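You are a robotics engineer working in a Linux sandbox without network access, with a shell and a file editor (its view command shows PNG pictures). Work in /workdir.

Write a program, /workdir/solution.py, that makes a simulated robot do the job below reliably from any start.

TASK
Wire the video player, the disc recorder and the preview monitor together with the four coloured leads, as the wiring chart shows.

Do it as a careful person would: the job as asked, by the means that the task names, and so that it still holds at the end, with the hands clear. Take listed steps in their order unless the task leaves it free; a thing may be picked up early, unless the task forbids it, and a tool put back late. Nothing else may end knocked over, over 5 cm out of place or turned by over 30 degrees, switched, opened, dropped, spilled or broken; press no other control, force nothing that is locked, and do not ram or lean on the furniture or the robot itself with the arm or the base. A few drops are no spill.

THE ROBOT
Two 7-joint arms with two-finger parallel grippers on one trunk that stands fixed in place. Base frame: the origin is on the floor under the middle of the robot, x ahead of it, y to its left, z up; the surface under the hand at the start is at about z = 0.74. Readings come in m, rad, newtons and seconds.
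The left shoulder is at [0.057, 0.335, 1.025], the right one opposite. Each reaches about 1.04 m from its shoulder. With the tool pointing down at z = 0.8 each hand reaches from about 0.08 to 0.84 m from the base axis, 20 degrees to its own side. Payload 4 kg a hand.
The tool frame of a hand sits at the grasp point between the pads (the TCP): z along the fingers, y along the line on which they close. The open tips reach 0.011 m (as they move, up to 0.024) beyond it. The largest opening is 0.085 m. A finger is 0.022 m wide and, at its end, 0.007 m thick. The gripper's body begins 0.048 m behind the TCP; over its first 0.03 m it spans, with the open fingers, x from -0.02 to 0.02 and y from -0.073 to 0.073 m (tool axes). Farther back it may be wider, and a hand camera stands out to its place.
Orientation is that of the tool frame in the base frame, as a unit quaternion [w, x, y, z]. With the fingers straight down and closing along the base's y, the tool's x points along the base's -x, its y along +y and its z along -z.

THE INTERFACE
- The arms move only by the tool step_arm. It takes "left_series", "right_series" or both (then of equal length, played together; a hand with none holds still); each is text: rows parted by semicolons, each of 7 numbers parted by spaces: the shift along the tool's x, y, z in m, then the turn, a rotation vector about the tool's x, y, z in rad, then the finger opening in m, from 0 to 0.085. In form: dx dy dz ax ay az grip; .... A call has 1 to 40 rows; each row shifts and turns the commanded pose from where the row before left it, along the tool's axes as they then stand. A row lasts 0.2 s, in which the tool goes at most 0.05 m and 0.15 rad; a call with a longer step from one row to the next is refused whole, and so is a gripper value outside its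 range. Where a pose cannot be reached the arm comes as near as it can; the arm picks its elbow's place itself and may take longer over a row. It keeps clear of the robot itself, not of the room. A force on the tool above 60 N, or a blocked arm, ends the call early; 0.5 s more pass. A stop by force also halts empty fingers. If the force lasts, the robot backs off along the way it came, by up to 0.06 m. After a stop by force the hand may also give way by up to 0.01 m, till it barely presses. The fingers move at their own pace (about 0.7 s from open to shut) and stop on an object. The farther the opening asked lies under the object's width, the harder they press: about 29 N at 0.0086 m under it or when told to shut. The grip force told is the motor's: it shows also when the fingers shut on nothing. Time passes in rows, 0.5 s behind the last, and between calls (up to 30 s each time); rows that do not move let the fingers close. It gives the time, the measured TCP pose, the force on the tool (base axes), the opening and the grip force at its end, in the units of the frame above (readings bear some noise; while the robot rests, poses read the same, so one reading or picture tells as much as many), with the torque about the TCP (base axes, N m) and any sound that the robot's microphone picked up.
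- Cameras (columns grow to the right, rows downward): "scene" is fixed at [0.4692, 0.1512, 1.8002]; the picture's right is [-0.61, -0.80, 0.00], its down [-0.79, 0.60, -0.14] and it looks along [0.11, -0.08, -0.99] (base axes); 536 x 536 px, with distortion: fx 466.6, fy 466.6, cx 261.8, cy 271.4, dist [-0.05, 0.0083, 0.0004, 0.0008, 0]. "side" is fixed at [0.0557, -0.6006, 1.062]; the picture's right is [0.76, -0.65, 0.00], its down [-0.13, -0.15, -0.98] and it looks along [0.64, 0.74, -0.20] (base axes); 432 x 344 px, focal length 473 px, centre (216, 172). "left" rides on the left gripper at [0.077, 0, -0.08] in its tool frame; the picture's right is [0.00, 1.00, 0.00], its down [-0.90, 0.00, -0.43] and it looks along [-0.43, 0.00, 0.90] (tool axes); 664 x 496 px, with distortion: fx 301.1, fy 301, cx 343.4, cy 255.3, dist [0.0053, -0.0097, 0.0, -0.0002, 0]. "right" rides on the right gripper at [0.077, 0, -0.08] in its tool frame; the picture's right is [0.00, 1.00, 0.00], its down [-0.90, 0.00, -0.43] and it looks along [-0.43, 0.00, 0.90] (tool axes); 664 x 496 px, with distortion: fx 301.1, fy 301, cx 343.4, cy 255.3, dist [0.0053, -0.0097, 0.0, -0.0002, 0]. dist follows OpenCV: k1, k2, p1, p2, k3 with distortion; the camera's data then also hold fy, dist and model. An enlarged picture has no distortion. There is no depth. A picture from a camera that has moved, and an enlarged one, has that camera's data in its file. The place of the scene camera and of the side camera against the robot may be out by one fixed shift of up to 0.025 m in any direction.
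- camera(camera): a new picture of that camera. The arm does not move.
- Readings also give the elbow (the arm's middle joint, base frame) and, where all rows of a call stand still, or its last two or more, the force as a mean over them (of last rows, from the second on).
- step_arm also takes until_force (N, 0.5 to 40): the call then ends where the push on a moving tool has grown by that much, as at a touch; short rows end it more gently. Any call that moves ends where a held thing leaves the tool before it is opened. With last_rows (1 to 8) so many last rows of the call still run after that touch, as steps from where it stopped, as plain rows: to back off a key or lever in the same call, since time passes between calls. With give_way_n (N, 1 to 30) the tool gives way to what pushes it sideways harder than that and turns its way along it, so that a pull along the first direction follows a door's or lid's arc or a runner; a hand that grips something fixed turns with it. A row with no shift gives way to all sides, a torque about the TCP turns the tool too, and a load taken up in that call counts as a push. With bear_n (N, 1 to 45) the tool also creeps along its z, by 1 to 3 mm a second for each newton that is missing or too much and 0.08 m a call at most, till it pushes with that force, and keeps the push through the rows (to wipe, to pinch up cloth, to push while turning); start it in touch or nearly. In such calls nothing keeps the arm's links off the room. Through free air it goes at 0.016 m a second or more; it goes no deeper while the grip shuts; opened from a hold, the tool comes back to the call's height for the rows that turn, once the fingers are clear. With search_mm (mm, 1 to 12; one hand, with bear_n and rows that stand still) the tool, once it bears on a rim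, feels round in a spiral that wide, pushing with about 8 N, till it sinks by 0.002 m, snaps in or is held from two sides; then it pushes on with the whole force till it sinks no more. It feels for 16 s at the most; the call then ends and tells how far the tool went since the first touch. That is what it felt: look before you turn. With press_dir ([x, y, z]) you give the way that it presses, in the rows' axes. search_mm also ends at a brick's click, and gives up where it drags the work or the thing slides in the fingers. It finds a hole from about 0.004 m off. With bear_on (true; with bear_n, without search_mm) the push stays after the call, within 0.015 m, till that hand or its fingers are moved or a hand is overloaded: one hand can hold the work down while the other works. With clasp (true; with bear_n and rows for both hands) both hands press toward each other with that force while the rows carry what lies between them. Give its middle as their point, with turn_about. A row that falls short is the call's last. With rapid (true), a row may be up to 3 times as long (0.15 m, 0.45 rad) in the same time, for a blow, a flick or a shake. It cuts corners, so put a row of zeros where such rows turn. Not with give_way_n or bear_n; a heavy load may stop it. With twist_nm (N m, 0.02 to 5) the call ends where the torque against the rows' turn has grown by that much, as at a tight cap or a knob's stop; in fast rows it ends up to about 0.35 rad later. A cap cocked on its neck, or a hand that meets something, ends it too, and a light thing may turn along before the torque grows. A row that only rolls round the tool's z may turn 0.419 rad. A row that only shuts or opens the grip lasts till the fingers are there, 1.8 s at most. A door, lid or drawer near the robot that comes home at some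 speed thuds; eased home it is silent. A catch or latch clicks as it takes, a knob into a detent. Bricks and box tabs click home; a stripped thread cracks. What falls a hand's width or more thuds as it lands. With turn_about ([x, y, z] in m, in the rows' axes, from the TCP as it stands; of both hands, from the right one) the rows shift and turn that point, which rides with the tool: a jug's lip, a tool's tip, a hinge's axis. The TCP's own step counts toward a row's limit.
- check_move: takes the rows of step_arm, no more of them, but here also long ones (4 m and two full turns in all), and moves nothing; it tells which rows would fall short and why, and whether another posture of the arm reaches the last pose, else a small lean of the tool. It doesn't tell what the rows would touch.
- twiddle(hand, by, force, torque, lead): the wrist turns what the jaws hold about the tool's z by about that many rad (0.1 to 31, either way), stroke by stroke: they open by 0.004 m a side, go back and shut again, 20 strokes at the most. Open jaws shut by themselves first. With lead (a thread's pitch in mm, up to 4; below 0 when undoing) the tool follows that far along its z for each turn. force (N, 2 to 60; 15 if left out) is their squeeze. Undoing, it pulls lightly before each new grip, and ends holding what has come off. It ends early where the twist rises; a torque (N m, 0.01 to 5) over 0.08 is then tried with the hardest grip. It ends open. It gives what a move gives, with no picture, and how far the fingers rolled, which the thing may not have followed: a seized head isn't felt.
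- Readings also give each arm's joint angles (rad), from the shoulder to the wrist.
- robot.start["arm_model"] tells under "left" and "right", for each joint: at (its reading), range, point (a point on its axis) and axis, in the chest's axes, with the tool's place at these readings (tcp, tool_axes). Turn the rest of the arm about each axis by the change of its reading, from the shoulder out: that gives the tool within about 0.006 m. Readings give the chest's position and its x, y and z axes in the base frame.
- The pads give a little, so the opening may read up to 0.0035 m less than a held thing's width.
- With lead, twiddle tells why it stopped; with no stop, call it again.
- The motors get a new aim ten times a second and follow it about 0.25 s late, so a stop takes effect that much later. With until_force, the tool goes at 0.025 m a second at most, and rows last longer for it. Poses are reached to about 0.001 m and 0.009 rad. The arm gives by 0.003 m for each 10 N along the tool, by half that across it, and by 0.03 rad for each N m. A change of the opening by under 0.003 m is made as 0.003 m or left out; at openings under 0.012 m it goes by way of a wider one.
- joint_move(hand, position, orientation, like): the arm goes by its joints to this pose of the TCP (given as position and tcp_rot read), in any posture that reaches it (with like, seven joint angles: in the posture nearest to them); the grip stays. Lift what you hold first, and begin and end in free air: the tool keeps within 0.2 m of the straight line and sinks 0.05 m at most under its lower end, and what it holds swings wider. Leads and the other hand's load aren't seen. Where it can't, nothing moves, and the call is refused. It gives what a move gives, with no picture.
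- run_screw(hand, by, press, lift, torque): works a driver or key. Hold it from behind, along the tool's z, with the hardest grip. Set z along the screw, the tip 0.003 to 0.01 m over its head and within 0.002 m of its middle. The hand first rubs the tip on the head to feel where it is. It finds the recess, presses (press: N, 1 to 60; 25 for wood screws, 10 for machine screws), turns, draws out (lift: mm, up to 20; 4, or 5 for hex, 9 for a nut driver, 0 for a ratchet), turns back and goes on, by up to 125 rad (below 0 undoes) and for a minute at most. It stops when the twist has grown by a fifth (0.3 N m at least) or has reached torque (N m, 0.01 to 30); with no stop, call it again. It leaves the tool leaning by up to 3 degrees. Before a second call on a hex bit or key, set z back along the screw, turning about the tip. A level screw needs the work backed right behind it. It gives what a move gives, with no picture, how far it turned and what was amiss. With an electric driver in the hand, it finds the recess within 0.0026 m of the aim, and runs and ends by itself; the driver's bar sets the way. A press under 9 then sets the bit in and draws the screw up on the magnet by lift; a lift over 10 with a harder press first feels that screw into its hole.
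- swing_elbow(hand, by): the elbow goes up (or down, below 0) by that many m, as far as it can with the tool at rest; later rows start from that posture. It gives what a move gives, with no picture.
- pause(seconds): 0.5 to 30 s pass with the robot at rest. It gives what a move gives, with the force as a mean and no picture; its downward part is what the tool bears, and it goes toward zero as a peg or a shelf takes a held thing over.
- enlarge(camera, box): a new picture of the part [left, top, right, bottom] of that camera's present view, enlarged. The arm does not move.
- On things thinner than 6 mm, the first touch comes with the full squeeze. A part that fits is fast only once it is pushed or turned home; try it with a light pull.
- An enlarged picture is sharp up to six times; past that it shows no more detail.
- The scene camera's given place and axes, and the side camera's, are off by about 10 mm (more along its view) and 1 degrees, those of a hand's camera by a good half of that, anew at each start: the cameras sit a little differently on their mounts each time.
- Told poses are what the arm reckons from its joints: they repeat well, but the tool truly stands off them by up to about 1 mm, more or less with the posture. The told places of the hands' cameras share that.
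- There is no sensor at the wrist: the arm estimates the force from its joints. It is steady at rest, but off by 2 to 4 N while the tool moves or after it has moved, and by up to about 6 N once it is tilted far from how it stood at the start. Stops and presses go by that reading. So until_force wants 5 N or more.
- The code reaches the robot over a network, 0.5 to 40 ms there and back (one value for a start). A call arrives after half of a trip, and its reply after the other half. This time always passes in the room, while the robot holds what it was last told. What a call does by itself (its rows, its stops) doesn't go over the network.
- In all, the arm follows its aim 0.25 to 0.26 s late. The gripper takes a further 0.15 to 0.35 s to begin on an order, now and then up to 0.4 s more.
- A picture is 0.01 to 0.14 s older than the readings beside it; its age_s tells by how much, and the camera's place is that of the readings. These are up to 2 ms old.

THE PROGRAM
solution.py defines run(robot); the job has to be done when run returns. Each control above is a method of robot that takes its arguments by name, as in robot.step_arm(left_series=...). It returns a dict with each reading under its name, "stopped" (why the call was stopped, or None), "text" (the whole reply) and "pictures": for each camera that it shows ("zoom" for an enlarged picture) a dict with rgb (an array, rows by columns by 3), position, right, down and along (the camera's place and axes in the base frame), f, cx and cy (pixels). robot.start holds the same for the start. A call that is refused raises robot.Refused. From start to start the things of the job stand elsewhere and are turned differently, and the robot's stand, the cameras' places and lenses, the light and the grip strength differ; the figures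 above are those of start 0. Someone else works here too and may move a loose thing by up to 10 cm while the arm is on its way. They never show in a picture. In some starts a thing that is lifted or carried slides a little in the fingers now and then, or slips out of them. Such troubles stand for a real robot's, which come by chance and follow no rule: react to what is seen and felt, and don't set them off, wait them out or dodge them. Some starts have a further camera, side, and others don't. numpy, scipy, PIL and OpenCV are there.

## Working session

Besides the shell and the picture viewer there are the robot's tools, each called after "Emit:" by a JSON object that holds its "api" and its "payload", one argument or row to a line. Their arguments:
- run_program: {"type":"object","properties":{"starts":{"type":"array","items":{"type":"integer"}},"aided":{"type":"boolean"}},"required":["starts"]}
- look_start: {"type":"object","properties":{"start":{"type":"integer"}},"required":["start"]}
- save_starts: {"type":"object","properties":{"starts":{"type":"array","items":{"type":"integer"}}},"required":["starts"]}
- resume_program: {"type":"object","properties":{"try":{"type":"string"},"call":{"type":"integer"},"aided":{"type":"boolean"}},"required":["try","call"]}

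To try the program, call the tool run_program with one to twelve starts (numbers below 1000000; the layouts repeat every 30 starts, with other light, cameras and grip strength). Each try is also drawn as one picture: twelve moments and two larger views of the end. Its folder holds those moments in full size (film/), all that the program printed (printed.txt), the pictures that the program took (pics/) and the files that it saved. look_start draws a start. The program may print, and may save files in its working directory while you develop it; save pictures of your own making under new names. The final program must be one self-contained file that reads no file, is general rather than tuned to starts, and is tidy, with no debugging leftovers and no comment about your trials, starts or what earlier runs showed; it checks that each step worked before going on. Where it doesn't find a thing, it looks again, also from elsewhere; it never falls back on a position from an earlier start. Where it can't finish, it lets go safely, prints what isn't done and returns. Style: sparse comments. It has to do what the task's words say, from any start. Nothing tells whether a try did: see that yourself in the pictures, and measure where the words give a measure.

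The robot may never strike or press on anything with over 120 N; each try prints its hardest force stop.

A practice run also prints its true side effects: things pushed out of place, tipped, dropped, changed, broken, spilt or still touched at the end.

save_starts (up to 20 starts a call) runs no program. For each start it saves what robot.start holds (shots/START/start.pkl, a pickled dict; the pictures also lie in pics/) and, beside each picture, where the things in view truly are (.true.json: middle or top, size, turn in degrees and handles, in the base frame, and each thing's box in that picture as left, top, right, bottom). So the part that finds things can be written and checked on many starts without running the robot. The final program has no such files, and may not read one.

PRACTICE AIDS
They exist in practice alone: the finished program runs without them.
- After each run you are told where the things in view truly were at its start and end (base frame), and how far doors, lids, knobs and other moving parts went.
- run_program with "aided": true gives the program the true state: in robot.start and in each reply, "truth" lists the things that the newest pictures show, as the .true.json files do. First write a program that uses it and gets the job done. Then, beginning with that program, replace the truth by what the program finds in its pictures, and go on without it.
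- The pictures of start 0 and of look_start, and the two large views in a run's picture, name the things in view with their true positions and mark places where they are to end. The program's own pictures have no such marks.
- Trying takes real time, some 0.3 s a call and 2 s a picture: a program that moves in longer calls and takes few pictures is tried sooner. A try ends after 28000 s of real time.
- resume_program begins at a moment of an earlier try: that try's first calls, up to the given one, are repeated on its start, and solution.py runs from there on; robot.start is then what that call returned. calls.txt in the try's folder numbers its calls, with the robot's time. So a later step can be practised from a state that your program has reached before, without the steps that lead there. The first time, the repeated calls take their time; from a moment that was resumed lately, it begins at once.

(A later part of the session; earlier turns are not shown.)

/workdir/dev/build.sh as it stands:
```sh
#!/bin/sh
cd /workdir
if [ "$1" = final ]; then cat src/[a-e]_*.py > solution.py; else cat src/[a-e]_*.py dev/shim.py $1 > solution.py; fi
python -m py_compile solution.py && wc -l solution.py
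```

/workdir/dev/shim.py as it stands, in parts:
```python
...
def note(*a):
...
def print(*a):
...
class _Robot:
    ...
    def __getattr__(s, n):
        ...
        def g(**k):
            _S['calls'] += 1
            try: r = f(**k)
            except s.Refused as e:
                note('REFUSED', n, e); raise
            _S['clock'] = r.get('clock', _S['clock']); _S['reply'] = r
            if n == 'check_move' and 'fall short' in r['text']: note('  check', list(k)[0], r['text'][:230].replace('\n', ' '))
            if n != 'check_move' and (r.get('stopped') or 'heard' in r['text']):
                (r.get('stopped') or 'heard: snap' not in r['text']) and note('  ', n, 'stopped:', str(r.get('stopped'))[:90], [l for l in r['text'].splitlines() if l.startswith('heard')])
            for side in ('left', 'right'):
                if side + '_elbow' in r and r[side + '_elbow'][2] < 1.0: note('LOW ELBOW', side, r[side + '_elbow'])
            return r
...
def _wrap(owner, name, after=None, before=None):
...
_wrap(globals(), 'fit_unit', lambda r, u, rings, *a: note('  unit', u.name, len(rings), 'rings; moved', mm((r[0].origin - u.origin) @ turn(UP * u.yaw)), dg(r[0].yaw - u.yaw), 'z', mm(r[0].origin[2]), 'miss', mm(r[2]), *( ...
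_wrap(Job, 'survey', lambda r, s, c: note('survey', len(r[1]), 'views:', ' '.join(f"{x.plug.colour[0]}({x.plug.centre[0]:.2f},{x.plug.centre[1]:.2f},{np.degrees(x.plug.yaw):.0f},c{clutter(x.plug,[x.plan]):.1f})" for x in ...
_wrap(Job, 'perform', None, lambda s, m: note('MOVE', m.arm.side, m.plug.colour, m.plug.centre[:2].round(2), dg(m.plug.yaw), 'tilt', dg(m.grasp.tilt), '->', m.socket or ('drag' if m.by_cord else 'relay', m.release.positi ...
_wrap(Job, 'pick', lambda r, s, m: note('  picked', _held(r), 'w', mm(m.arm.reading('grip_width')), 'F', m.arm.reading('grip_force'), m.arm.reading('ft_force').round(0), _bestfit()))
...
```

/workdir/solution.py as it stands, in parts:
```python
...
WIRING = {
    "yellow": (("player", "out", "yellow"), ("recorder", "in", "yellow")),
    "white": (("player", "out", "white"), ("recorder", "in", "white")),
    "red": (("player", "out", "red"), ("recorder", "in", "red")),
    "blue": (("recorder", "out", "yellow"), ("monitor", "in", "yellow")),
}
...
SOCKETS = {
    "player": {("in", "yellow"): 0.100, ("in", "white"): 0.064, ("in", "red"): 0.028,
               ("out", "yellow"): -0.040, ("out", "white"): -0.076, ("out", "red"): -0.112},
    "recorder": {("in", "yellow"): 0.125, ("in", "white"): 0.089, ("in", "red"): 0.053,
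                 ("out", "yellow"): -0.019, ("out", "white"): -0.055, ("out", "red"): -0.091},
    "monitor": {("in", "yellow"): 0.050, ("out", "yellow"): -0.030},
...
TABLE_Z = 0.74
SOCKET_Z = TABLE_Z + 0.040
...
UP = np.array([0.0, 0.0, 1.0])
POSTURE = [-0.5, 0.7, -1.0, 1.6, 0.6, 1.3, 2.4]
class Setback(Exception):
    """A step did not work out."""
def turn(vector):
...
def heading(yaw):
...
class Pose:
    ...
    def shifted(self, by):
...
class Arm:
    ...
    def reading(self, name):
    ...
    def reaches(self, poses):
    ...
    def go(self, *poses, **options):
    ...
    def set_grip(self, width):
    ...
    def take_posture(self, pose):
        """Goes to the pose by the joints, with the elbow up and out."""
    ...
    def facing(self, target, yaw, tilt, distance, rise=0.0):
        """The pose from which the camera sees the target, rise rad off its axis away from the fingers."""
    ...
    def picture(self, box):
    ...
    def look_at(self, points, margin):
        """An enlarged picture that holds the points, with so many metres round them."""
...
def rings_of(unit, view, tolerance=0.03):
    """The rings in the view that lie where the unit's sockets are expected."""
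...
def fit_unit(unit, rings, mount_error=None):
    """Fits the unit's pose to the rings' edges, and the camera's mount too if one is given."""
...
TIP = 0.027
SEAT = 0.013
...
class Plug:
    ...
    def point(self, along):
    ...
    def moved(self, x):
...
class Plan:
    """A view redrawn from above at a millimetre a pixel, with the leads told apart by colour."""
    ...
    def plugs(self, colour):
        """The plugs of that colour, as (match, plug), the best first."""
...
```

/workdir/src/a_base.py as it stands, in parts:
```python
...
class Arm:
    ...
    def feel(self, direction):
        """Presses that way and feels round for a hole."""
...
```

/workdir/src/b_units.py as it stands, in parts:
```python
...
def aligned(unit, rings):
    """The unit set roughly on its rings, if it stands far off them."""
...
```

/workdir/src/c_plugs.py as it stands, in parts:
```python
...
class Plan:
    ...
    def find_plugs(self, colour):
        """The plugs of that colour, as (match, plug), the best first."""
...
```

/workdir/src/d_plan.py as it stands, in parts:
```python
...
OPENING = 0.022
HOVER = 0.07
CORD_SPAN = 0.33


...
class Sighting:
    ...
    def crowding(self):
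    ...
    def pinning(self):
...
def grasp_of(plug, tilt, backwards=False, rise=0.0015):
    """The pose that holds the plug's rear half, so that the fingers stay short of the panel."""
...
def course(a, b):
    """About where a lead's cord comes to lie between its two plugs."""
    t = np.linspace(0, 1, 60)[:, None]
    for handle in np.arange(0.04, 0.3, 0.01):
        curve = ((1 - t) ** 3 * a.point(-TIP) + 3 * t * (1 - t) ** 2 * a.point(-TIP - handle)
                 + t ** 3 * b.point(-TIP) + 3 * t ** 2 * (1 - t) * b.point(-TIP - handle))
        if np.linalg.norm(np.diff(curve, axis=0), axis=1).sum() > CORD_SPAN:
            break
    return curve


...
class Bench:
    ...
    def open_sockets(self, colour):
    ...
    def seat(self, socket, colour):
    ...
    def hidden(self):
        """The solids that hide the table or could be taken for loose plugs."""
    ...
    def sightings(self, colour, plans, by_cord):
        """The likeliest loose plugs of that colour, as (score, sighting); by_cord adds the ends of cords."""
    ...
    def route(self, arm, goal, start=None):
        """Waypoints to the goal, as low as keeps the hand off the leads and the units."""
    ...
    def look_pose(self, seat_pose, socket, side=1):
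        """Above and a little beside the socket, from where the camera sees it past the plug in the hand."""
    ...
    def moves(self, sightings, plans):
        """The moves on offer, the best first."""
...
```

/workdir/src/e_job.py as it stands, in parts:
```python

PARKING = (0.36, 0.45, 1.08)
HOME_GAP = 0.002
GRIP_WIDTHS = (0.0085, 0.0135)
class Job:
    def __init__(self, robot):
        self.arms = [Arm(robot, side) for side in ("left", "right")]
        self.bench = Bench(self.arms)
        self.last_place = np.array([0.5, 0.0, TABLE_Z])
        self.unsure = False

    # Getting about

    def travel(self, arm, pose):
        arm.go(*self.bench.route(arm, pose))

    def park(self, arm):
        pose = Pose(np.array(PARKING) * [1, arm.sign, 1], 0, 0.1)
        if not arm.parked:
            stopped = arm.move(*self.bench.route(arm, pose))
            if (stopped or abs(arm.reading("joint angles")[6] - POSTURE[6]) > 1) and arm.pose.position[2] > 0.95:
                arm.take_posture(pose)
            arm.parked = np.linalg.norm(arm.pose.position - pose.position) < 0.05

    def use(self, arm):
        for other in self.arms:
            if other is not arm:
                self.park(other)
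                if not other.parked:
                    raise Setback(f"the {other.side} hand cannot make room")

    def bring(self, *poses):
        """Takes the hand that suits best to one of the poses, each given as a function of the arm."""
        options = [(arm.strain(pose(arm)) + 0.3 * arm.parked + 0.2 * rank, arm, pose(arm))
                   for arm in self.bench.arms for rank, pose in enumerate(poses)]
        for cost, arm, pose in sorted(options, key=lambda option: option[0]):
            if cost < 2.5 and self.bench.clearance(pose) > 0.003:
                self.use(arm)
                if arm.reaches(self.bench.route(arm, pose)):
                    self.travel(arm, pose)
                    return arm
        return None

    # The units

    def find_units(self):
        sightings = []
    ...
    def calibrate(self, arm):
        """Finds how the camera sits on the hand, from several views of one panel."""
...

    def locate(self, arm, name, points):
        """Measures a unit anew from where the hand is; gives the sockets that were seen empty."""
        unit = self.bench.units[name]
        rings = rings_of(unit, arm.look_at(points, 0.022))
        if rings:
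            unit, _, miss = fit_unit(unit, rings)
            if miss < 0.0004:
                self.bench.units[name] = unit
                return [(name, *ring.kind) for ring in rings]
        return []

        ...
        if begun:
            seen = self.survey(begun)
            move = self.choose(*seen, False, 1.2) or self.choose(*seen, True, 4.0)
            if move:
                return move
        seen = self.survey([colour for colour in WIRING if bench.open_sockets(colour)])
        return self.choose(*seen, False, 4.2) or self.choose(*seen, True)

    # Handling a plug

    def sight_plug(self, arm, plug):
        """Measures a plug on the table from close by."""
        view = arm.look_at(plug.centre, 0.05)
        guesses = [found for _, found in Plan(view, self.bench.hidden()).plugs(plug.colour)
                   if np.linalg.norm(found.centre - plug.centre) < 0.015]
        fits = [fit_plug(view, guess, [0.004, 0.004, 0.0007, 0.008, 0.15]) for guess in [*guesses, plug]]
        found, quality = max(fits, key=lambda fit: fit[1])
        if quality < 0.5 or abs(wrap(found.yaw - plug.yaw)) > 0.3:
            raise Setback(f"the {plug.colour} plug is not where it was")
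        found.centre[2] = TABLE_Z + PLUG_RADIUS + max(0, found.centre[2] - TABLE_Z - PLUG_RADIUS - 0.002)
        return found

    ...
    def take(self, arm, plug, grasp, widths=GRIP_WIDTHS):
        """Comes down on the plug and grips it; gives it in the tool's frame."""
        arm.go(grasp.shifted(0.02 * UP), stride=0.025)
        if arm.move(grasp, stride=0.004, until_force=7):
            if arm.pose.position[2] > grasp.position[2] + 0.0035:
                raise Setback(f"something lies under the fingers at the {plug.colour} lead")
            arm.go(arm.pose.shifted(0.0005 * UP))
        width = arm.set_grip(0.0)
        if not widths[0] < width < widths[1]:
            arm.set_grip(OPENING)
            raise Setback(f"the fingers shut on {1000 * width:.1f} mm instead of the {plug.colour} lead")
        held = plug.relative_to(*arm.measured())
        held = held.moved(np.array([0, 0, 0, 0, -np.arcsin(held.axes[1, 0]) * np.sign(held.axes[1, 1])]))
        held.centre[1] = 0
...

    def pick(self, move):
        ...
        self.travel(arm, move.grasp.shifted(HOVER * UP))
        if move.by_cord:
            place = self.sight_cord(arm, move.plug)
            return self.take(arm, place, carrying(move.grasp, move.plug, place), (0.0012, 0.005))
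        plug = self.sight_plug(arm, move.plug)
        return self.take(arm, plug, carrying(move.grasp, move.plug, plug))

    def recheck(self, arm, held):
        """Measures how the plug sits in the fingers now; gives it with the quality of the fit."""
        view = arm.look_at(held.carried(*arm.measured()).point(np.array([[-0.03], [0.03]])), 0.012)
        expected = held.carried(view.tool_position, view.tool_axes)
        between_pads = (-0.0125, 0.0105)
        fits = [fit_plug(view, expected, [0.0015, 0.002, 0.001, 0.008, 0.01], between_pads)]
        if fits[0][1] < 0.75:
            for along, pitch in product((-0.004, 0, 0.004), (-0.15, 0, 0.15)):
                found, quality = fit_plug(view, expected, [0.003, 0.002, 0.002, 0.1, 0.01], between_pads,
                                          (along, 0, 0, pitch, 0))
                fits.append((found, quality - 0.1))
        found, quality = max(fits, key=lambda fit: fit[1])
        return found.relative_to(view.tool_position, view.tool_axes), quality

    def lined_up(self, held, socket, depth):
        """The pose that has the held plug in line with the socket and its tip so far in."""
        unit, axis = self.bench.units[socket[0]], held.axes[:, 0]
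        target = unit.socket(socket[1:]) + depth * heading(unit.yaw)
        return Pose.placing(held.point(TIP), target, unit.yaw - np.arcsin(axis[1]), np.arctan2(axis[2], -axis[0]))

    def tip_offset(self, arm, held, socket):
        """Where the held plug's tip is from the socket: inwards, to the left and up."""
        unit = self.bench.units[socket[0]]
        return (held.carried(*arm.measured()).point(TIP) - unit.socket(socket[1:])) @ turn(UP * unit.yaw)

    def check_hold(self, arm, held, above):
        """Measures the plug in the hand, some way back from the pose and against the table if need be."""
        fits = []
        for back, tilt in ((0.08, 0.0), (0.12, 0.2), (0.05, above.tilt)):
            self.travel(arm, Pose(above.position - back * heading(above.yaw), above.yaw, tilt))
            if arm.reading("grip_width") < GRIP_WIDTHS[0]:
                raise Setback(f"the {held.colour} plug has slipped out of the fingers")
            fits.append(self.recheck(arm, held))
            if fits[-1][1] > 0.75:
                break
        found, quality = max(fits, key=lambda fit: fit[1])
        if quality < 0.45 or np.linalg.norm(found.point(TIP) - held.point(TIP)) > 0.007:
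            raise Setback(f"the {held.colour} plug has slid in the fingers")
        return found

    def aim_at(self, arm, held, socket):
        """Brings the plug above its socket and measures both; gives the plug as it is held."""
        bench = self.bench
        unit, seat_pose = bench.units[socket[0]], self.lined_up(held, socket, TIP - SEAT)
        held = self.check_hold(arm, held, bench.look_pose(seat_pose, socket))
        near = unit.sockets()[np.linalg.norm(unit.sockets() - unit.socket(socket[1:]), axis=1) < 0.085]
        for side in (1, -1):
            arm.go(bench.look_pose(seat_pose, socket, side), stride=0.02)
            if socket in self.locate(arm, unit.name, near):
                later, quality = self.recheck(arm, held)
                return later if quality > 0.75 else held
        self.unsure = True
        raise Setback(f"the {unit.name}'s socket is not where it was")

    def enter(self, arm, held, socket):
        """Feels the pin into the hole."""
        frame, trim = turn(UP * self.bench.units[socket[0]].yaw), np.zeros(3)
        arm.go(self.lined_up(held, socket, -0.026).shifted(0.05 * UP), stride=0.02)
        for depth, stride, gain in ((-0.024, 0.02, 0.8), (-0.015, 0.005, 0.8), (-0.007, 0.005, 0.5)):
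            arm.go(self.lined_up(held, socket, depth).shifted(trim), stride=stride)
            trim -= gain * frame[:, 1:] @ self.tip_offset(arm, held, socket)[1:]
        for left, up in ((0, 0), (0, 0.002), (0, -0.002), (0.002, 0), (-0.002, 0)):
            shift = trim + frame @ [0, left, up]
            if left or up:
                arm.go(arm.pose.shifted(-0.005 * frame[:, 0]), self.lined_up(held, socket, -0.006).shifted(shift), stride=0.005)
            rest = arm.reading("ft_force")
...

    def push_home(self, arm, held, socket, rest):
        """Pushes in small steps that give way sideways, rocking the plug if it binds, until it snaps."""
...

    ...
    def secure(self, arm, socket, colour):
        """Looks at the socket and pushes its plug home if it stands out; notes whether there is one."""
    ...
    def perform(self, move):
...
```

View /workdir/dev/v.png

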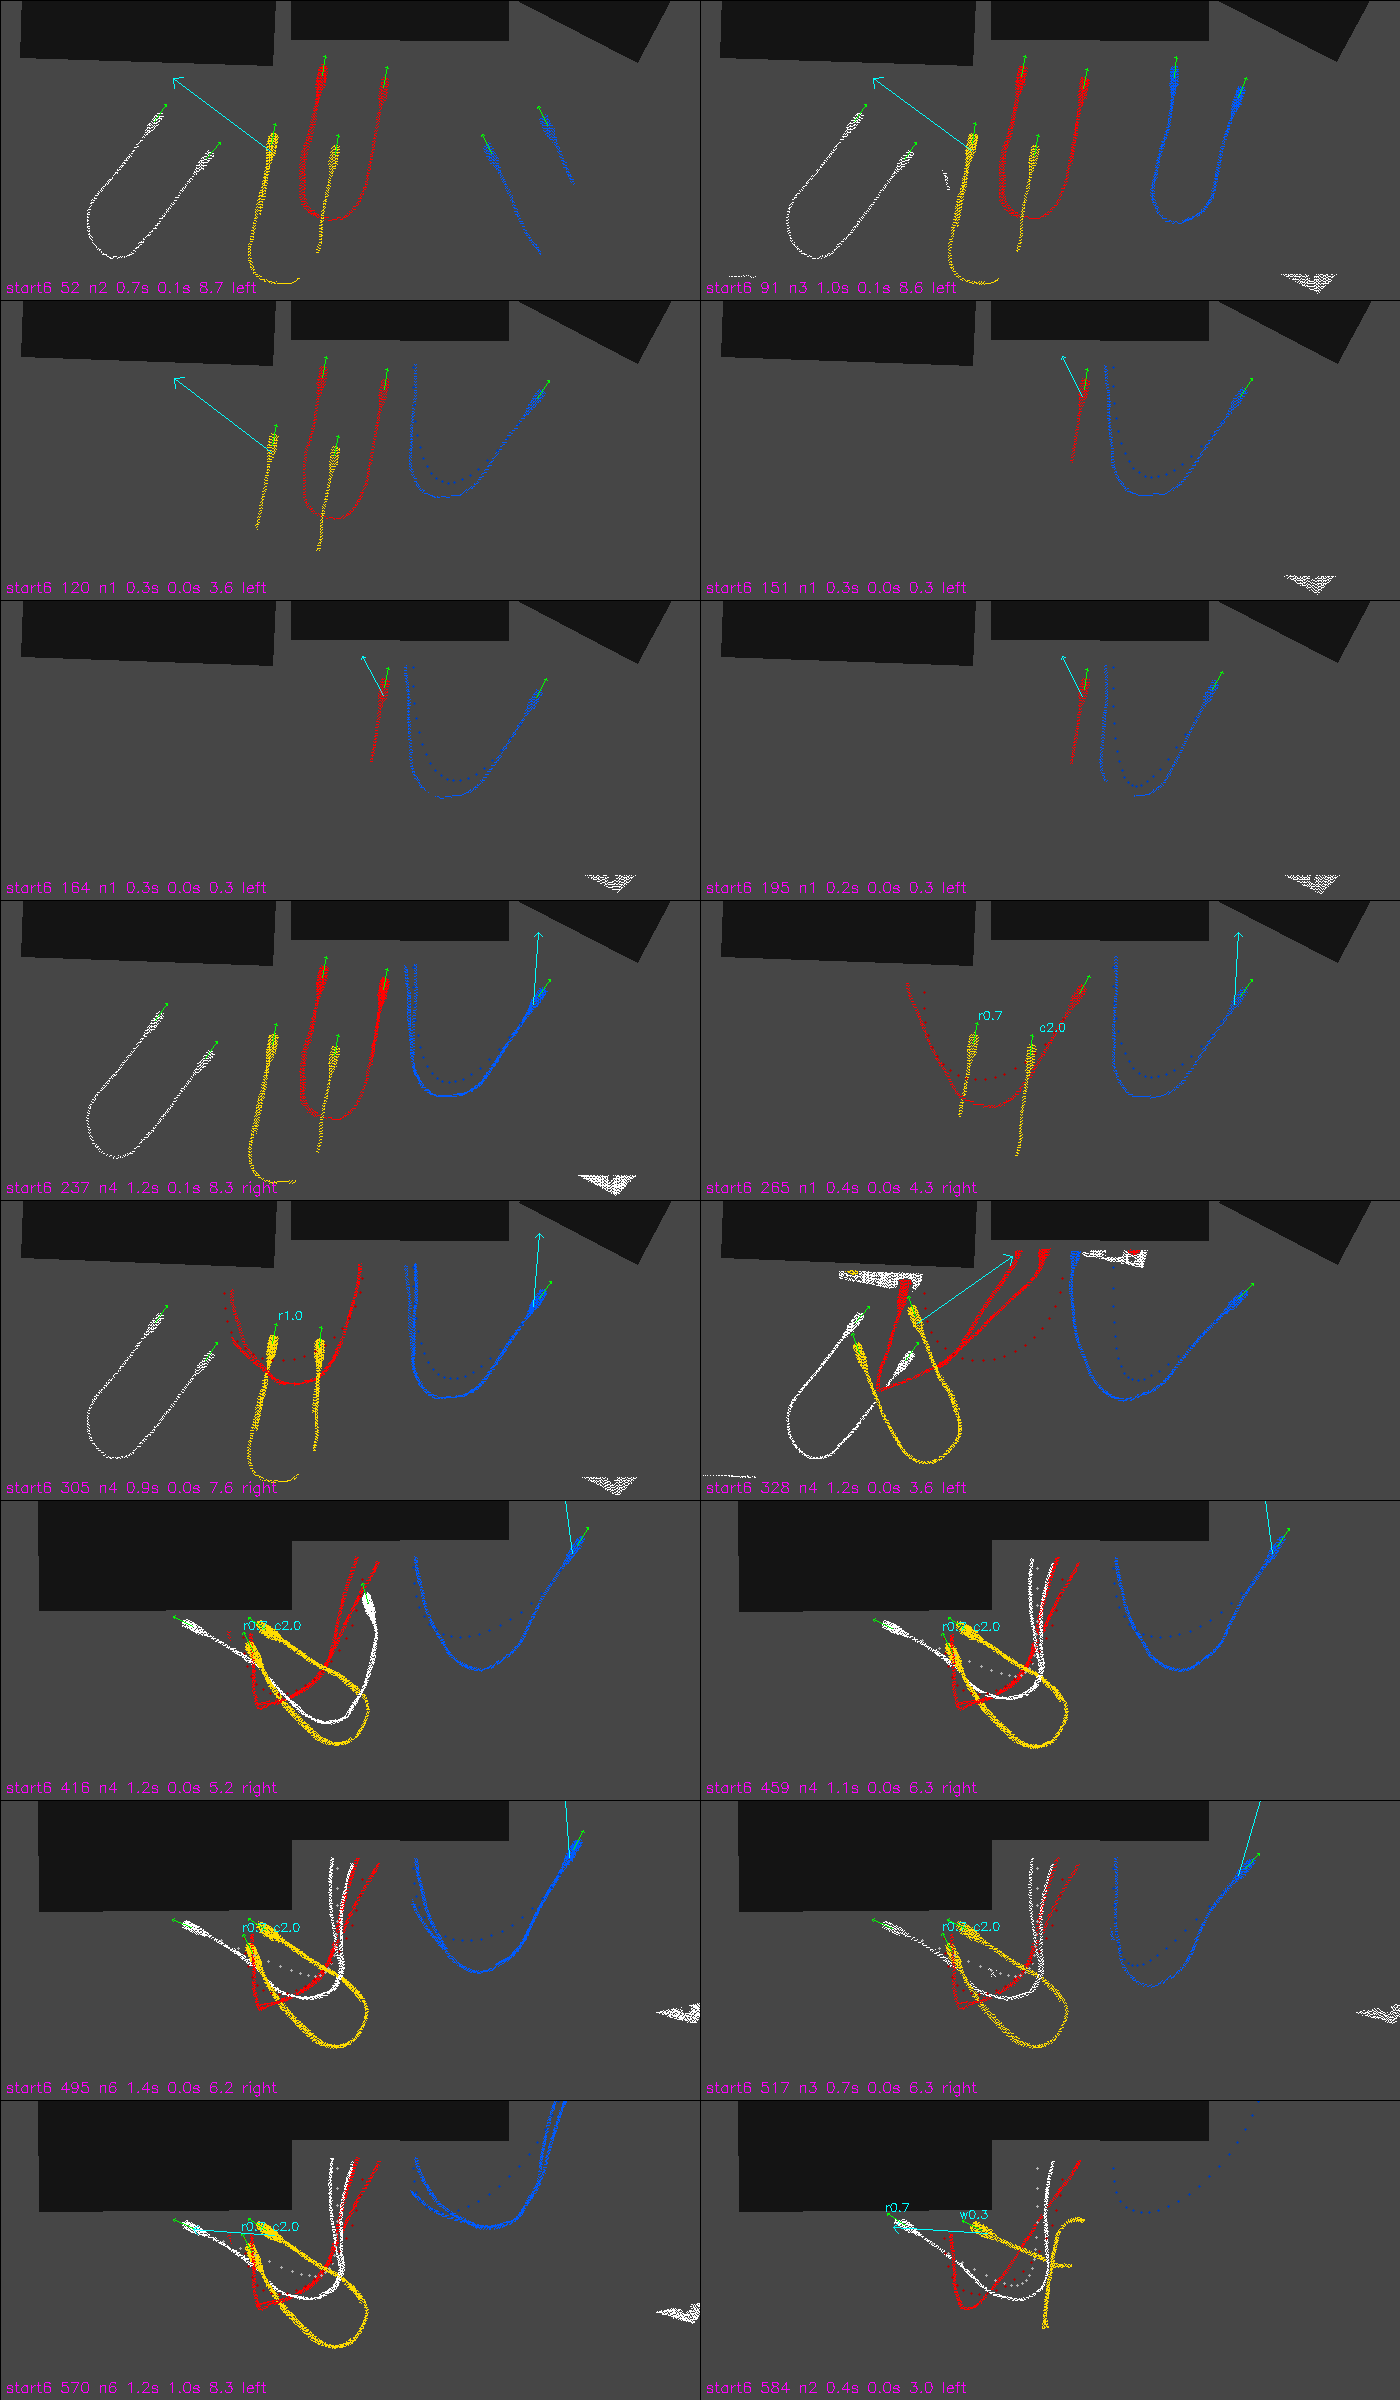

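```bash
cd /workdir && python - <<'E'
s=open('src/d_plan.py').read()
def sub(old,new):
    global s
    assert s.count(old)==1,(old,s.count(old)); s=s.replace(old,new)
def between(a,b,new):
    global s
    i=s.index(a); j=s.index(b,i) if b else len(s); s=s[:i]+new+s[j:]
sub('CORD_SPAN = 0.33\n','CORD_LENGTH = 0.37\nCORD_SPAN = 0.33\n')
sub('axis=1).sum() > CORD_SPAN:','axis=1).sum() > CORD_LENGTH:')
open('src/d_plan.py','w').write(s)

s=open('src/e_job.py').read()
sub('PARKING = (0.36, 0.45, 1.08)\nHOME_GAP = 0.002','PARKING = (0.42, 0.42, 1.04)\nHOME_GAP = 0.003')
sub('''        self.unsure = False

    # Getting''','''        self.taken_at = None
        self.unsure = False

    # Getting''')
between('    def travel(','    def bring(','''    def travel(self, arm, pose):
        arm.move(*self.bench.route(arm, pose)) and arm.go(*self.bench.route(arm, pose))

    def carry(self, arm, pose):
        """Takes the plug in the hand to the pose, slowly and only as long as no cord is pulled taut."""
        for _ in range(2):
            stopped = arm.move(*self.bench.route(arm, pose), until_force=10)
            if arm.reading("grip_width") < GRIP_WIDTHS[0]:
                raise Setback("the plug has slipped out of the fingers")
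            if not stopped:
                return
        self.unsure = True
        raise Setback(f"the {arm.side} hand was held back: {stopped}")

    def park(self, arm):
        pose = Pose(np.array(PARKING) * [1, arm.sign, 1], 0, -0.17)
        stopped = not arm.parked and arm.move(*self.bench.route(arm, pose))
        if stopped and arm.pose.position[2] < 0.97:
            arm.move(arm.pose.shifted((1.0 - arm.pose.position[2]) * UP))
        if stopped or arm.twisted or abs(arm.reading("joint angles")[6] - POSTURE[6]) > 1:
            arm.pose.position[2] > 0.95 and arm.take_posture(pose)
        arm.parked = np.linalg.norm(arm.pose.position - pose.position) < 0.05

    def use(self, arm):
        for other in self.arms:
            if other is not arm:
                self.park(other)
                if not other.parked:
                    raise Setback(f"the {other.side} hand cannot make room")
        if arm.twisted:
            self.park(arm)

''')
between('    def locate(','    # Handling a plug','''    def locate(self, arm, name, points, tolerance=0.0):
        """Measures a unit anew from where the hand is; gives the sockets seen empty and how far it has moved."""
        before = self.bench.units[name]
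        rings = rings_of(before, arm.look_at(points, 0.022 + tolerance), 0.03 + tolerance)
        if rings:
            unit, _, miss = fit_unit(aligned(before, rings), rings)
            if miss < 0.0004 + 0.004 * tolerance:
                self.bench.units[name] = unit
                shift = np.linalg.norm(unit.sockets() - before.sockets(), axis=1).max()
                return [(name, *ring.kind) for ring in rings], shift
        return [], 0.0

    def measure_unit(self, name):
        tolerance = 0.0
        for _ in range(4):
            unit = self.bench.units[name]
            arm = self.bring(*(lambda arm, tilt=tilt: arm.facing(unit.sockets().mean(0), unit.yaw, tilt, 0.27, 0.1)
                               for tilt in (0.5, 0.75)))
            empty, shift = self.locate(arm, name, unit.sockets(), tolerance) if arm else ([], 0.0)
            if empty and shift < 0.015 and not tolerance:
                return True
            if tolerance and not empty:
                break
            tolerance = 0.0 if empty else 0.09
        return False

    def measure_units(self):
        return all([self.measure_unit(name) for name in SOCKETS])

    # Choosing

    def survey(self):
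        """Looks over the table in front of the units until all loose plugs are found."""
        bench, plans = self.bench, []
        colours = [colour for colour in WIRING if bench.open_sockets(colour)]
        units = sorted(bench.units.values(), key=lambda unit: np.linalg.norm(unit.origin - self.last_place))
        for index, ((back, lefts), unit) in enumerate(product(((0.15, [137]), (0.24, [0, 274])), units)):
            spot = unit.origin - back * heading(unit.yaw) + (TABLE_Z - SOCKET_Z) * UP
            arm = self.bring(*(lambda arm, tilt=tilt: arm.facing(spot, unit.yaw, tilt, 0.42, 0.3) for tilt in (0, 0.3)))
            for left in lefts if arm else ():
                plans.append(Plan(arm.picture([left, 14, left + 390, 305]), bench.hidden()))
            found = [entry for colour in colours for entry in bench.sightings(colour, plans, index > 2)]
            if sum(score > 0 for score, _ in found) == 2 * len(WIRING) - len(bench.seated):
                break
        return [sighting for _, sighting in found], plans

    def next_move(self):
        bench = self.bench
        for move in islice(bench.moves(*self.survey()), 24):
            self.use(move.arm)
            hover = move.grasp.shifted(HOVER * UP)
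            above = bench.look_pose(move.release, move.socket) if move.socket else move.release.shifted(0.04 * UP)
            if move.arm.reaches([*bench.route(move.arm, hover), move.grasp, hover, above, move.release]):
                return move
        return None

''')
sub('''Plan(view, self.bench.hidden()).plugs(plug.colour)''','''Plan(view, self.bench.hidden()).find_plugs(plug.colour)''')
sub('''            raise Setback(f"the {plug.colour} plug is not where it was")''','''            self.bench.phantoms += [] if guesses else [plug]
            raise Setback(f"the {plug.colour} plug is not where it was")''')
between('''        if arm.move(grasp, stride=0.004, until_force=7):''','''        width = arm.set_grip(0.0)''','''        if arm.move(grasp.shifted(0.004 * UP), stride=0.004, until_force=10) or arm.move(grasp, slack=0.004):
            raise Setback(f"something lies under the fingers at the {plug.colour} lead")
        self.taken_at = grasp
''')
between('    def check_hold(','    def push_home(','''    def check_hold(self, arm, held, above):
        """Measures the plug in the hand against the table, some way back from the pose."""
        fits = []
        for back, tilt in ((0.08, 0.0), (0.11, 0.2), (0.09, above.tilt)):
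            pose = Pose(above.position - back * heading(above.yaw), above.yaw, tilt)
            if len(fits) < 2 and arm.reaches(self.bench.route(arm, pose)):
                self.carry(arm, pose)
                fits.append(self.recheck(arm, held))
                if fits[-1][1] > 0.65:
                    break
        found, quality = max(fits or [self.recheck(arm, held)], key=lambda fit: fit[1])
        if quality < 0.45 or np.linalg.norm(found.point(TIP) - held.point(TIP)) > 0.007:
            raise Setback(f"the {held.colour} plug has slid in the fingers")
        return found

    def aim_at(self, arm, held, socket):
        """Brings the plug above its socket and measures both; gives the plug as it is held."""
        bench = self.bench
        held = self.check_hold(arm, held, bench.look_pose(self.lined_up(held, socket, TIP - SEAT), socket))
        for side in (1, -1, 1):
            unit = bench.units[socket[0]]
            near = unit.sockets()[np.linalg.norm(unit.sockets() - unit.socket(socket[1:]), axis=1) < 0.085]
            self.carry(arm, bench.look_pose(self.lined_up(held, socket, TIP - SEAT), socket, side))
            empty, shift = self.locate(arm, unit.name, near)
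            if socket in empty and shift < 0.01:
                later, quality = self.recheck(arm, held)
                return later if quality > 0.75 else held
        self.unsure = True
        raise Setback(f"the {unit.name}'s socket is not where it was")

    def enter(self, arm, held, socket):
        """Sets the pin into the hole, by feel if it meets the rim; gives the force reading from before it touched."""
        frame, trim = turn(UP * self.bench.units[socket[0]].yaw), np.zeros(3)
        arm.go(self.lined_up(held, socket, -0.026).shifted(0.05 * UP), stride=0.02)
        for depth, stride, gain in ((-0.024, 0.02, 0.8), (-0.015, 0.005, 0.8), (-0.007, 0.005, 0.5)):
            arm.go(self.lined_up(held, socket, depth).shifted(trim), stride=stride)
            trim -= gain * frame[:, 1:] @ self.tip_offset(arm, held, socket)[1:]
        rest = arm.reading("ft_force")
        arm.move(self.lined_up(held, socket, 0.008).shifted(trim), stride=0.002, slack=0.02)
        if self.tip_offset(arm, held, socket)[0] < 0.0045:
            arm.move(self.lined_up(held, socket, -0.002).shifted(trim), stride=0.004, slack=0.02)
            arm.feel(frame[:, 0])
            if self.tip_offset(arm, held, socket)[0] < 0.0045:
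                arm.move(arm.pose.shifted(-0.025 * frame[:, 0]), stride=0.005)
                raise Setback(f"the {held.colour} plug does not find its socket")
        return rest

''')
between('''        if move.by_cord:
            arm.move(arm.pose.shifted(0.01 * UP)''',None,'''        if move.by_cord:
            arm.move(arm.pose.shifted(0.01 * UP), move.release, stride=0.005, until_force=8)
        else:
            self.carry(arm, move.release.shifted(0.02 * UP))
            arm.move(move.release, stride=0.005, until_force=8)
        arm.set_grip(OPENING)
        arm.go(arm.pose.shifted(HOVER * UP))

    def let_go(self):
        """Lays a plug that is still held back where it was taken, and lifts the hand."""
        for arm in self.arms:
            if arm.grip == 0:
                if arm.reading("grip_width") > GRIP_WIDTHS[0]:
                    arm.move(*self.bench.route(arm, self.taken_at.shifted(0.02 * UP)), until_force=10)
                    drop = arm.pose.position[2] - self.taken_at.position[2] - 0.004
                    arm.move(arm.pose.shifted(-drop * UP), stride=0.005, until_force=8)
                arm.set_grip(OPENING)
            if arm.pose.position[2] < TABLE_Z + 0.09:
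                arm.move(arm.pose.shifted(HOVER * UP), stride=0.02)

    # The whole job

    def inspect(self):
        """Measures the units anew and goes over the sockets that should hold a plug."""
        bench = self.bench
        self.unsure = False
        self.measure_units()
        sockets = [(socket, colour) for colour in WIRING for socket in WIRING[colour]]
        self.faults = dict(sockets)
        for socket, colour in sorted(sockets, key=lambda item: -bench.seat(*item).centre[1]):
            unit = bench.units[socket[0]]
            hover = grasp_of(bench.seat(socket, colour), 0.45).shifted(HOVER * UP - 0.02 * heading(unit.yaw))
            arm = self.bring(lambda arm: hover)
            if arm and self.secure(arm, socket, colour):
                del self.faults[socket]

    def prepare(self):
        for arm in sorted(self.arms, key=lambda arm: -arm.sign * arm.pose.position[1]):
            self.park(arm)
        self.find_units()
        self.bench.arms = [arm for arm in self.arms[::-1] if self.calibrate(arm)]
        if not self.bench.arms:
            self.bench.arms = self.arms
            raise Setback("no hand camera could be calibrated")
        if not self.measure_units():
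            raise Setback("a unit's sockets were not seen")

    def work(self):
        ready, idle = False, 0
        for _ in range(45):
            try:
                if not ready:
                    self.prepare()
                    ready = True
                done = len(self.bench.seated) == 2 * len(WIRING)
                move = None if done or self.unsure else self.next_move()
                if move:
                    self.perform(move)
                    continue
                idle += not self.unsure
                self.inspect()
                if not self.faults or idle > 4:
                    break
            except Setback as setback:
                print("Trying again:", setback)
                self.let_go()
        for arm in self.arms:
            self.park(arm)


def run(robot):
    job = Job(robot)
    job.work()
    for (unit, group, ring), colour in job.faults.items():
        print(f"Not done: the {colour} lead is not home in the {unit}'s {ring} {group.upper()} socket.")
    if not job.faults:
        print("All four leads are plugged in.")
''')
sub('''        self.unsure = False

    # Getting''','''        self.unsure = False
        self.faults = {socket: colour for colour in WIRING for socket in WIRING[colour]}

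    # Getting''')
open('src/e_job.py','w').write(s)

s=open('dev/shim.py').read()
between("_wrap(Job, 'survey'","_wrap(Job, 'perform'",'''_wrap(Job, 'survey', lambda r, s: note('survey', len(r[1]), 'views:', ' '.join(f"{x.plug.colour[0]}{'' if x.distinct else '?'}({x.plug.centre[0]:.2f},{x.plug.centre[1]:.2f},{np.degrees(x.plug.yaw):.0f}" + (f",c{sum(x.crowding.values()):.1f}" if sum(x.crowding.values()) > .3 else '') + ''.join(f",{c[0]}{v:.1f}" for c, v in x.pinning.items() if v) + ')' for x in r[0])))
_wrap(Arm, 'feel', lambda r, s, d: note('  FEEL'))
_wrap(Arm, 'take_posture', lambda r, s, p: note('  posture', s.side, r))
_wrap(Job, 'inspect', None, lambda s: note('INSPECT', 'unsure' * s.unsure))
''')
sub("            if n != 'check_move' and (r.get","            if n == 'step_arm' and 'out of reach' in r['text']: note('  SHORT', [l[:150] for l in r['text'].splitlines() if 'out of reach' in l])\n            if n != 'check_move' and (r.get")
open('dev/shim.py','w').write(s)
E
dev/build.sh; python -m pyflakes solution.py 2>/dev/null | head
```

```text
1465 solution.py
```

Emit:
{"api": "run_program", "payload": {
  "starts": [6,18,1,5],
  "aided": true
}}

```text
start 6: the program ran to its end; ended at 1394 s after 1320 calls; force stops 0; side effects: none; picture: runs/020_start6/film.png
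truly, at the start (base frame, m): white phono lead middle [0.421, 0.26, 0.743]; white phono plug middle [0.544, 0.224, 0.746], turned -127.0 degrees; white phono plug middle [0.49, 0.152, 0.746], turned -127.0 degrees; yellow phono lead middle [0.385, 0.036, 0.744]; yellow phono plug middle [0.512, 0.057, 0.746], turned -101.0 degrees; yellow phono plug middle [0.495, -0.032, 0.746], turned -101.0 degrees; red phono lead middle [0.482, -0.035, 0.743]; red phono plug middle [0.608, -0.014, 0.746], turned -101.0 degrees; red phono plug middle [0.591, -0.102, 0.746], turned -101.0 degrees; blue phono lead middle [0.411, -0.348, 0.743]; blue phono plug middle [0.498, -0.255, 0.746], turned -64.0 degrees; blue phono plug middle [0.538, -0.335, 0.746], turned -64.0 degrees; video player middle [0.743, 0.233, 0.786], turned -92.0 degrees; disc recorder middle [0.77, -0.125, 0.779], turned -90.0 degrees; preview monitor middle [0.777, -0.436, 0.83], turned -118.0 degrees
truly, at the end (base frame, m): white phono lead middle [0.537, 0.057, 0.761]; white phono plug middle [0.611, 0.161, 0.78], turned -91.0 degrees; white phono plug middle [0.681, -0.021, 0.78], turned -96.0 degrees; yellow phono lead middle [0.538, 0.1, 0.761]; yellow phono plug middle [0.614, 0.197, 0.78], turned -91.0 degrees; yellow phono plug middle [0.678, 0.015, 0.779], turned -95.0 degrees; red phono lead middle [0.535, 0.018, 0.755]; red phono plug middle [0.612, 0.125, 0.78], turned -92.0 degrees; red phono plug middle [0.672, -0.056, 0.78], turned -96.0 degrees; blue phono lead middle [0.566, -0.219, 0.759]; blue phono plug middle [0.669, -0.129, 0.78], turned -96.0 degrees; blue phono plug middle [0.682, -0.33, 0.78], turned -117.0 degrees; preview monitor middle [0.777, -0.436, 0.83], turned -118.0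 degrees; video player middle [0.743, 0.233, 0.786], turned -92.0 degrees
Trying again: the left hand was stopped: fell short
Trying again: the right hand was stopped: fell short
Trying again: the left hand was stopped: fell short
Trying again: the yellow cord is not where it was
Trying again: the red cord is not where it was
Trying again: the red cord is not where it was
Trying again: something lies under the fingers at the yellow lead
Trying again: something lies under the fingers at the red lead
Trying again: the white cord is not where it was
Trying again: the white cord is not where it was
Trying again: the white cord is not where it was
Trying again: the white cord is not where it was
Trying again: the white cord is not where it was
Trying again: something lies under the fingers at the yellow lead
Trying again: something lies under the fingers at the yellow lead
Trying again: something lies under the fingers at the yellow lead
Trying again: something lies under the fingers at the yellow lead
Trying again: something lies under the fingers at the yellow lead
Trying again: something lies under the fingers at the yellow lead
Trying again: something lies under the fingers at the yellow lead
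Trying again: something lies under the fingers at the yellow lead
Trying again: something lies under the fingers at the yellow lead
Trying again: something lies under the fingers at the yellow lead
Trying again: something lies under the fingers at the yellow lead
Trying again: something lies under the fingers at the yellow lead
Trying again: something lies under the fingers at the yellow lead
Trying again: something lies under the fingers at the yellow lead
Trying again: something lies under the fingers at the yellow lead
Trying again: something lies under the fingers at the yellow lead
Not done: the yellow lead is not home in the recorder's yellow IN socket.
Not done: the white lead is not home in the recorder's white IN socket.
Not done: the red lead is not home in the recorder's red IN socket.
Not done: the blue lead is not home in the recorder's yellow OUT socket.
Not done: the blue lead is not home in the monitor's yellow IN socket.

start 18: the program ran to its end; ended at 656 s after 483 calls; force stops 0; side effects: none; picture: runs/020_start18/film.png
truly, at the start (base frame, m): white phono lead middle [0.302, 0.425, 0.743]; white phono plug middle [0.34, 0.547, 0.746], turned -38.0 degrees; white phono plug middle [0.411, 0.492, 0.746], turned -38.0 degrees; yellow phono lead middle [0.345, 0.506, 0.744]; yellow phono plug middle [0.407, 0.618, 0.746], turned -50.0 degrees; yellow phono plug middle [0.465, 0.55, 0.746], turned -50.0 degrees; red phono lead middle [0.571, 0.285, 0.743]; red phono plug middle [0.56, 0.413, 0.746], turned -16.0 degrees; red phono plug middle [0.646, 0.389, 0.746], turned -16.0 degrees; blue phono lead middle [0.67, 0.163, 0.743]; blue phono plug middle [0.719, 0.282, 0.746], turned -43.0 degrees; blue phono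 plug middle [0.785, 0.221, 0.746], turned -43.0 degrees; video player middle [0.469, 0.796, 0.786], turned -48.0 degrees; disc recorder middle [0.739, 0.562, 0.779], turned -45.0 degrees
truly, at the end (base frame, m): white phono lead middle [0.44, 0.514, 0.758]; white phono plug middle [0.425, 0.654, 0.78], turned -48.0 degrees; white phono plug middle [0.589, 0.546, 0.78], turned -47.0 degrees; yellow phono lead middle [0.408, 0.545, 0.759]; yellow phono plug middle [0.401, 0.681, 0.78], turned -48.0 degrees; yellow phono plug middle [0.564, 0.572, 0.78], turned -47.0 degrees; red phono lead middle [0.457, 0.492, 0.76]; red phono plug middle [0.449, 0.627, 0.78], turned -48.0 degrees; red phono plug middle [0.614, 0.52, 0.78], turned -47.0 degrees; blue phono lead middle [0.684, 0.327, 0.759]; blue phono plug middle [0.664, 0.467, 0.78], turned -46.0 degrees; blue phono plug middle [0.841, 0.355, 0.78], turned -50.0 degrees; disc recorder middle [0.74, 0.566, 0.779], turned -47.0 degrees
Trying again: something lies under the fingers at the yellow lead
Trying again: something lies under the fingers at the yellow lead
Trying again: something lies under the fingers at the blue lead
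All four leads are plugged in.

start 1: the program ran to its end; ended at 1316 s after 936 calls; force stops 0; side effects: none; picture: runs/020_start1/film.png
truly, at the start (base frame, m): white phono lead middle [0.511, 0.288, 0.743]; white phono plug middle [0.634, 0.251, 0.746], turned -127.0 degrees; white phono plug middle [0.58, 0.18, 0.746], turned -127.0 degrees; yellow phono lead middle [0.493, -0.042, 0.743]; yellow phono plug middle [0.619, -0.029, 0.746], turned -110.0 degrees; yellow phono plug middle [0.598, -0.122, 0.746], turned -105.0 degrees; red phono lead middle [0.5, -0.154, 0.744]; red phono plug middle [0.551, -0.031, 0.746], turned -52.0 degrees; red phono plug middle [0.651, -0.163, 0.746], turned -78.0 degrees; blue phono lead middle [0.585, -0.382, 0.743]; blue phono plug middle [0.713, -0.366, 0.746], turned -104.0 degrees; blue phono plug middle [0.692, -0.454, 0.746], turned -104.0 degrees; video player middle [0.808, 0.229, 0.786], turned -91.0 degrees; disc recorder middle [0.82, -0.125, 0.779], turned -90.0 degrees
truly, at the end (base frame, m): white phono lead middle [0.579, 0.053, 0.76]; white phono plug middle [0.678, 0.156, 0.78], turned -91.0 degrees; white phono plug middle [0.701, -0.033, 0.78], turned -91.0 degrees; yellow phono lead middle [0.58, 0.086, 0.758]; yellow phono plug middle [0.679, 0.192, 0.78], turned -92.0 degrees; yellow phono plug middle [0.702, 0.003, 0.78], turned -91.0 degrees; red phono lead middle [0.663, 0.052, 0.769]; red phono plug middle [0.678, 0.12, 0.78], turned -92.0 degrees; red phono plug middle [0.701, -0.069, 0.78], turned 89.0 degrees; blue phono lead middle [0.617, -0.255, 0.759]; blue phono plug middle [0.699, -0.142, 0.78], turned -91.0 degrees; blue phono plug middle [0.75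, -0.347, 0.78], turned -90.0 degrees
Trying again: the white plug has slid in the fingers
Trying again: the red plug has slid in the fingers
Trying again: the yellow plug has slid in the fingers
Trying again: the red plug has slid in the fingers
Trying again: the white plug has slid in the fingers
Trying again: the red plug has slid in the fingers
Trying again: the player's socket is not where it was
Trying again: the red plug has slid in the fingers
All four leads are plugged in.

start 5: the program ran to its end; ended at 1539 s after 1269 calls; force stops 0; side effects: none; picture: runs/020_start5/film.png
truly, at the start (base frame, m): white phono lead middle [0.428, 0.362, 0.743]; white phono plug middle [0.554, 0.339, 0.746], turned -121.0 degrees; white phono plug middle [0.507, 0.262, 0.746], turned -121.0 degrees; yellow phono lead middle [0.377, 0.072, 0.744]; yellow phono plug middle [0.5, 0.071, 0.746], turned -112.0 degrees; yellow phono plug middle [0.479, -0.012, 0.746], turned -112.0 degrees; red phono lead middle [0.456, 0.021, 0.743]; red phono plug middle [0.586, 0.041, 0.746], turned -102.0 degrees; red phono plug middle [0.562, -0.047, 0.746], turned -100.0 degrees; blue phono lead middle [0.422, -0.221, 0.743]; blue phono plug middle [0.503, -0.123, 0.746], turned -60.0 degrees; blue phono plug middle [0.548, -0.201, 0.746], turned -60.0 degrees; preview monitor middle [0.809, -0.302, 0.83], turned -85.0 degrees; disc recorder middle [0.77, -0.025, 0.779], turned -90.0 degrees; video player middle [0.749, 0.349, 0.786], turned -84.0 degrees
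truly, at the end (base frame, m): white phono lead middle [0.549, 0.156, 0.761]; white phono plug middle [0.634, 0.259, 0.78], turned -83.0 degrees; white phono plug middle [0.686, 0.082, 0.78], turned -99.0 degrees; yellow phono lead middle [0.545, 0.195, 0.762]; yellow phono plug middle [0.63, 0.294, 0.78], turned -83.0 degrees; yellow phono plug middle [0.685, 0.118, 0.779], turned -95.0 degrees; red phono lead middle [0.548, 0.129, 0.758]; red phono plug middle [0.639, 0.223, 0.78], turned -83.0 degrees; red phono plug middle [0.681, 0.047, 0.78], turned -99.0 degrees; blue phono lead middle [0.569, -0.144, 0.758]; blue phono plug middle [0.669, -0.025, 0.78], turned -98.0 degrees; blue phono plug middle [0.672, -0.263, 0.78], turned -85.0 degrees; video player middle [0.752, 0.349, 0.786], turned -83.0 degrees
Trying again: the left hand was stopped: fell short
Trying again: something lies under the fingers at the yellow lead
Trying again: the yellow cord is not where it was
Trying again: the blue cord is not where it was
Trying again: the yellow cord is not where it was
Trying again: something lies under the fingers at the yellow lead
Trying again: something lies under the fingers at the yellow lead
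Trying again: the blue cord is not where it was
Trying again: the blue cord is not where it was
Trying again: the blue cord is not where it was
Trying again: the blue cord is not where it was
Trying again: the blue cord is not where it was
Trying again: the blue cord is not where it was
Trying again: the blue cord is not where it was
Trying again: the blue cord is not where it was
Trying again: the blue cord is not where it was
Trying again: the blue cord is not where it was
Trying again: the blue cord is not where it was
Trying again: the blue cord is not where it was
Trying again: the blue cord is not where it was
Trying again: the blue cord is not where it was
Trying again: the blue cord is not where it was
Trying again: the blue cord is not where it was
Trying again: the blue cord is not where it was
Trying again: something lies under the fingers at the yellow lead
Not done: the yellow lead is not home in the recorder's yellow IN socket.
Not done: the white lead is not home in the recorder's white IN socket.
Not done: the red lead is not home in the recorder's red IN socket.
Not done: the blue lead is not home in the recorder's yellow OUT socket.
Not done: the blue lead is not home in the monitor's yellow IN socket.
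```

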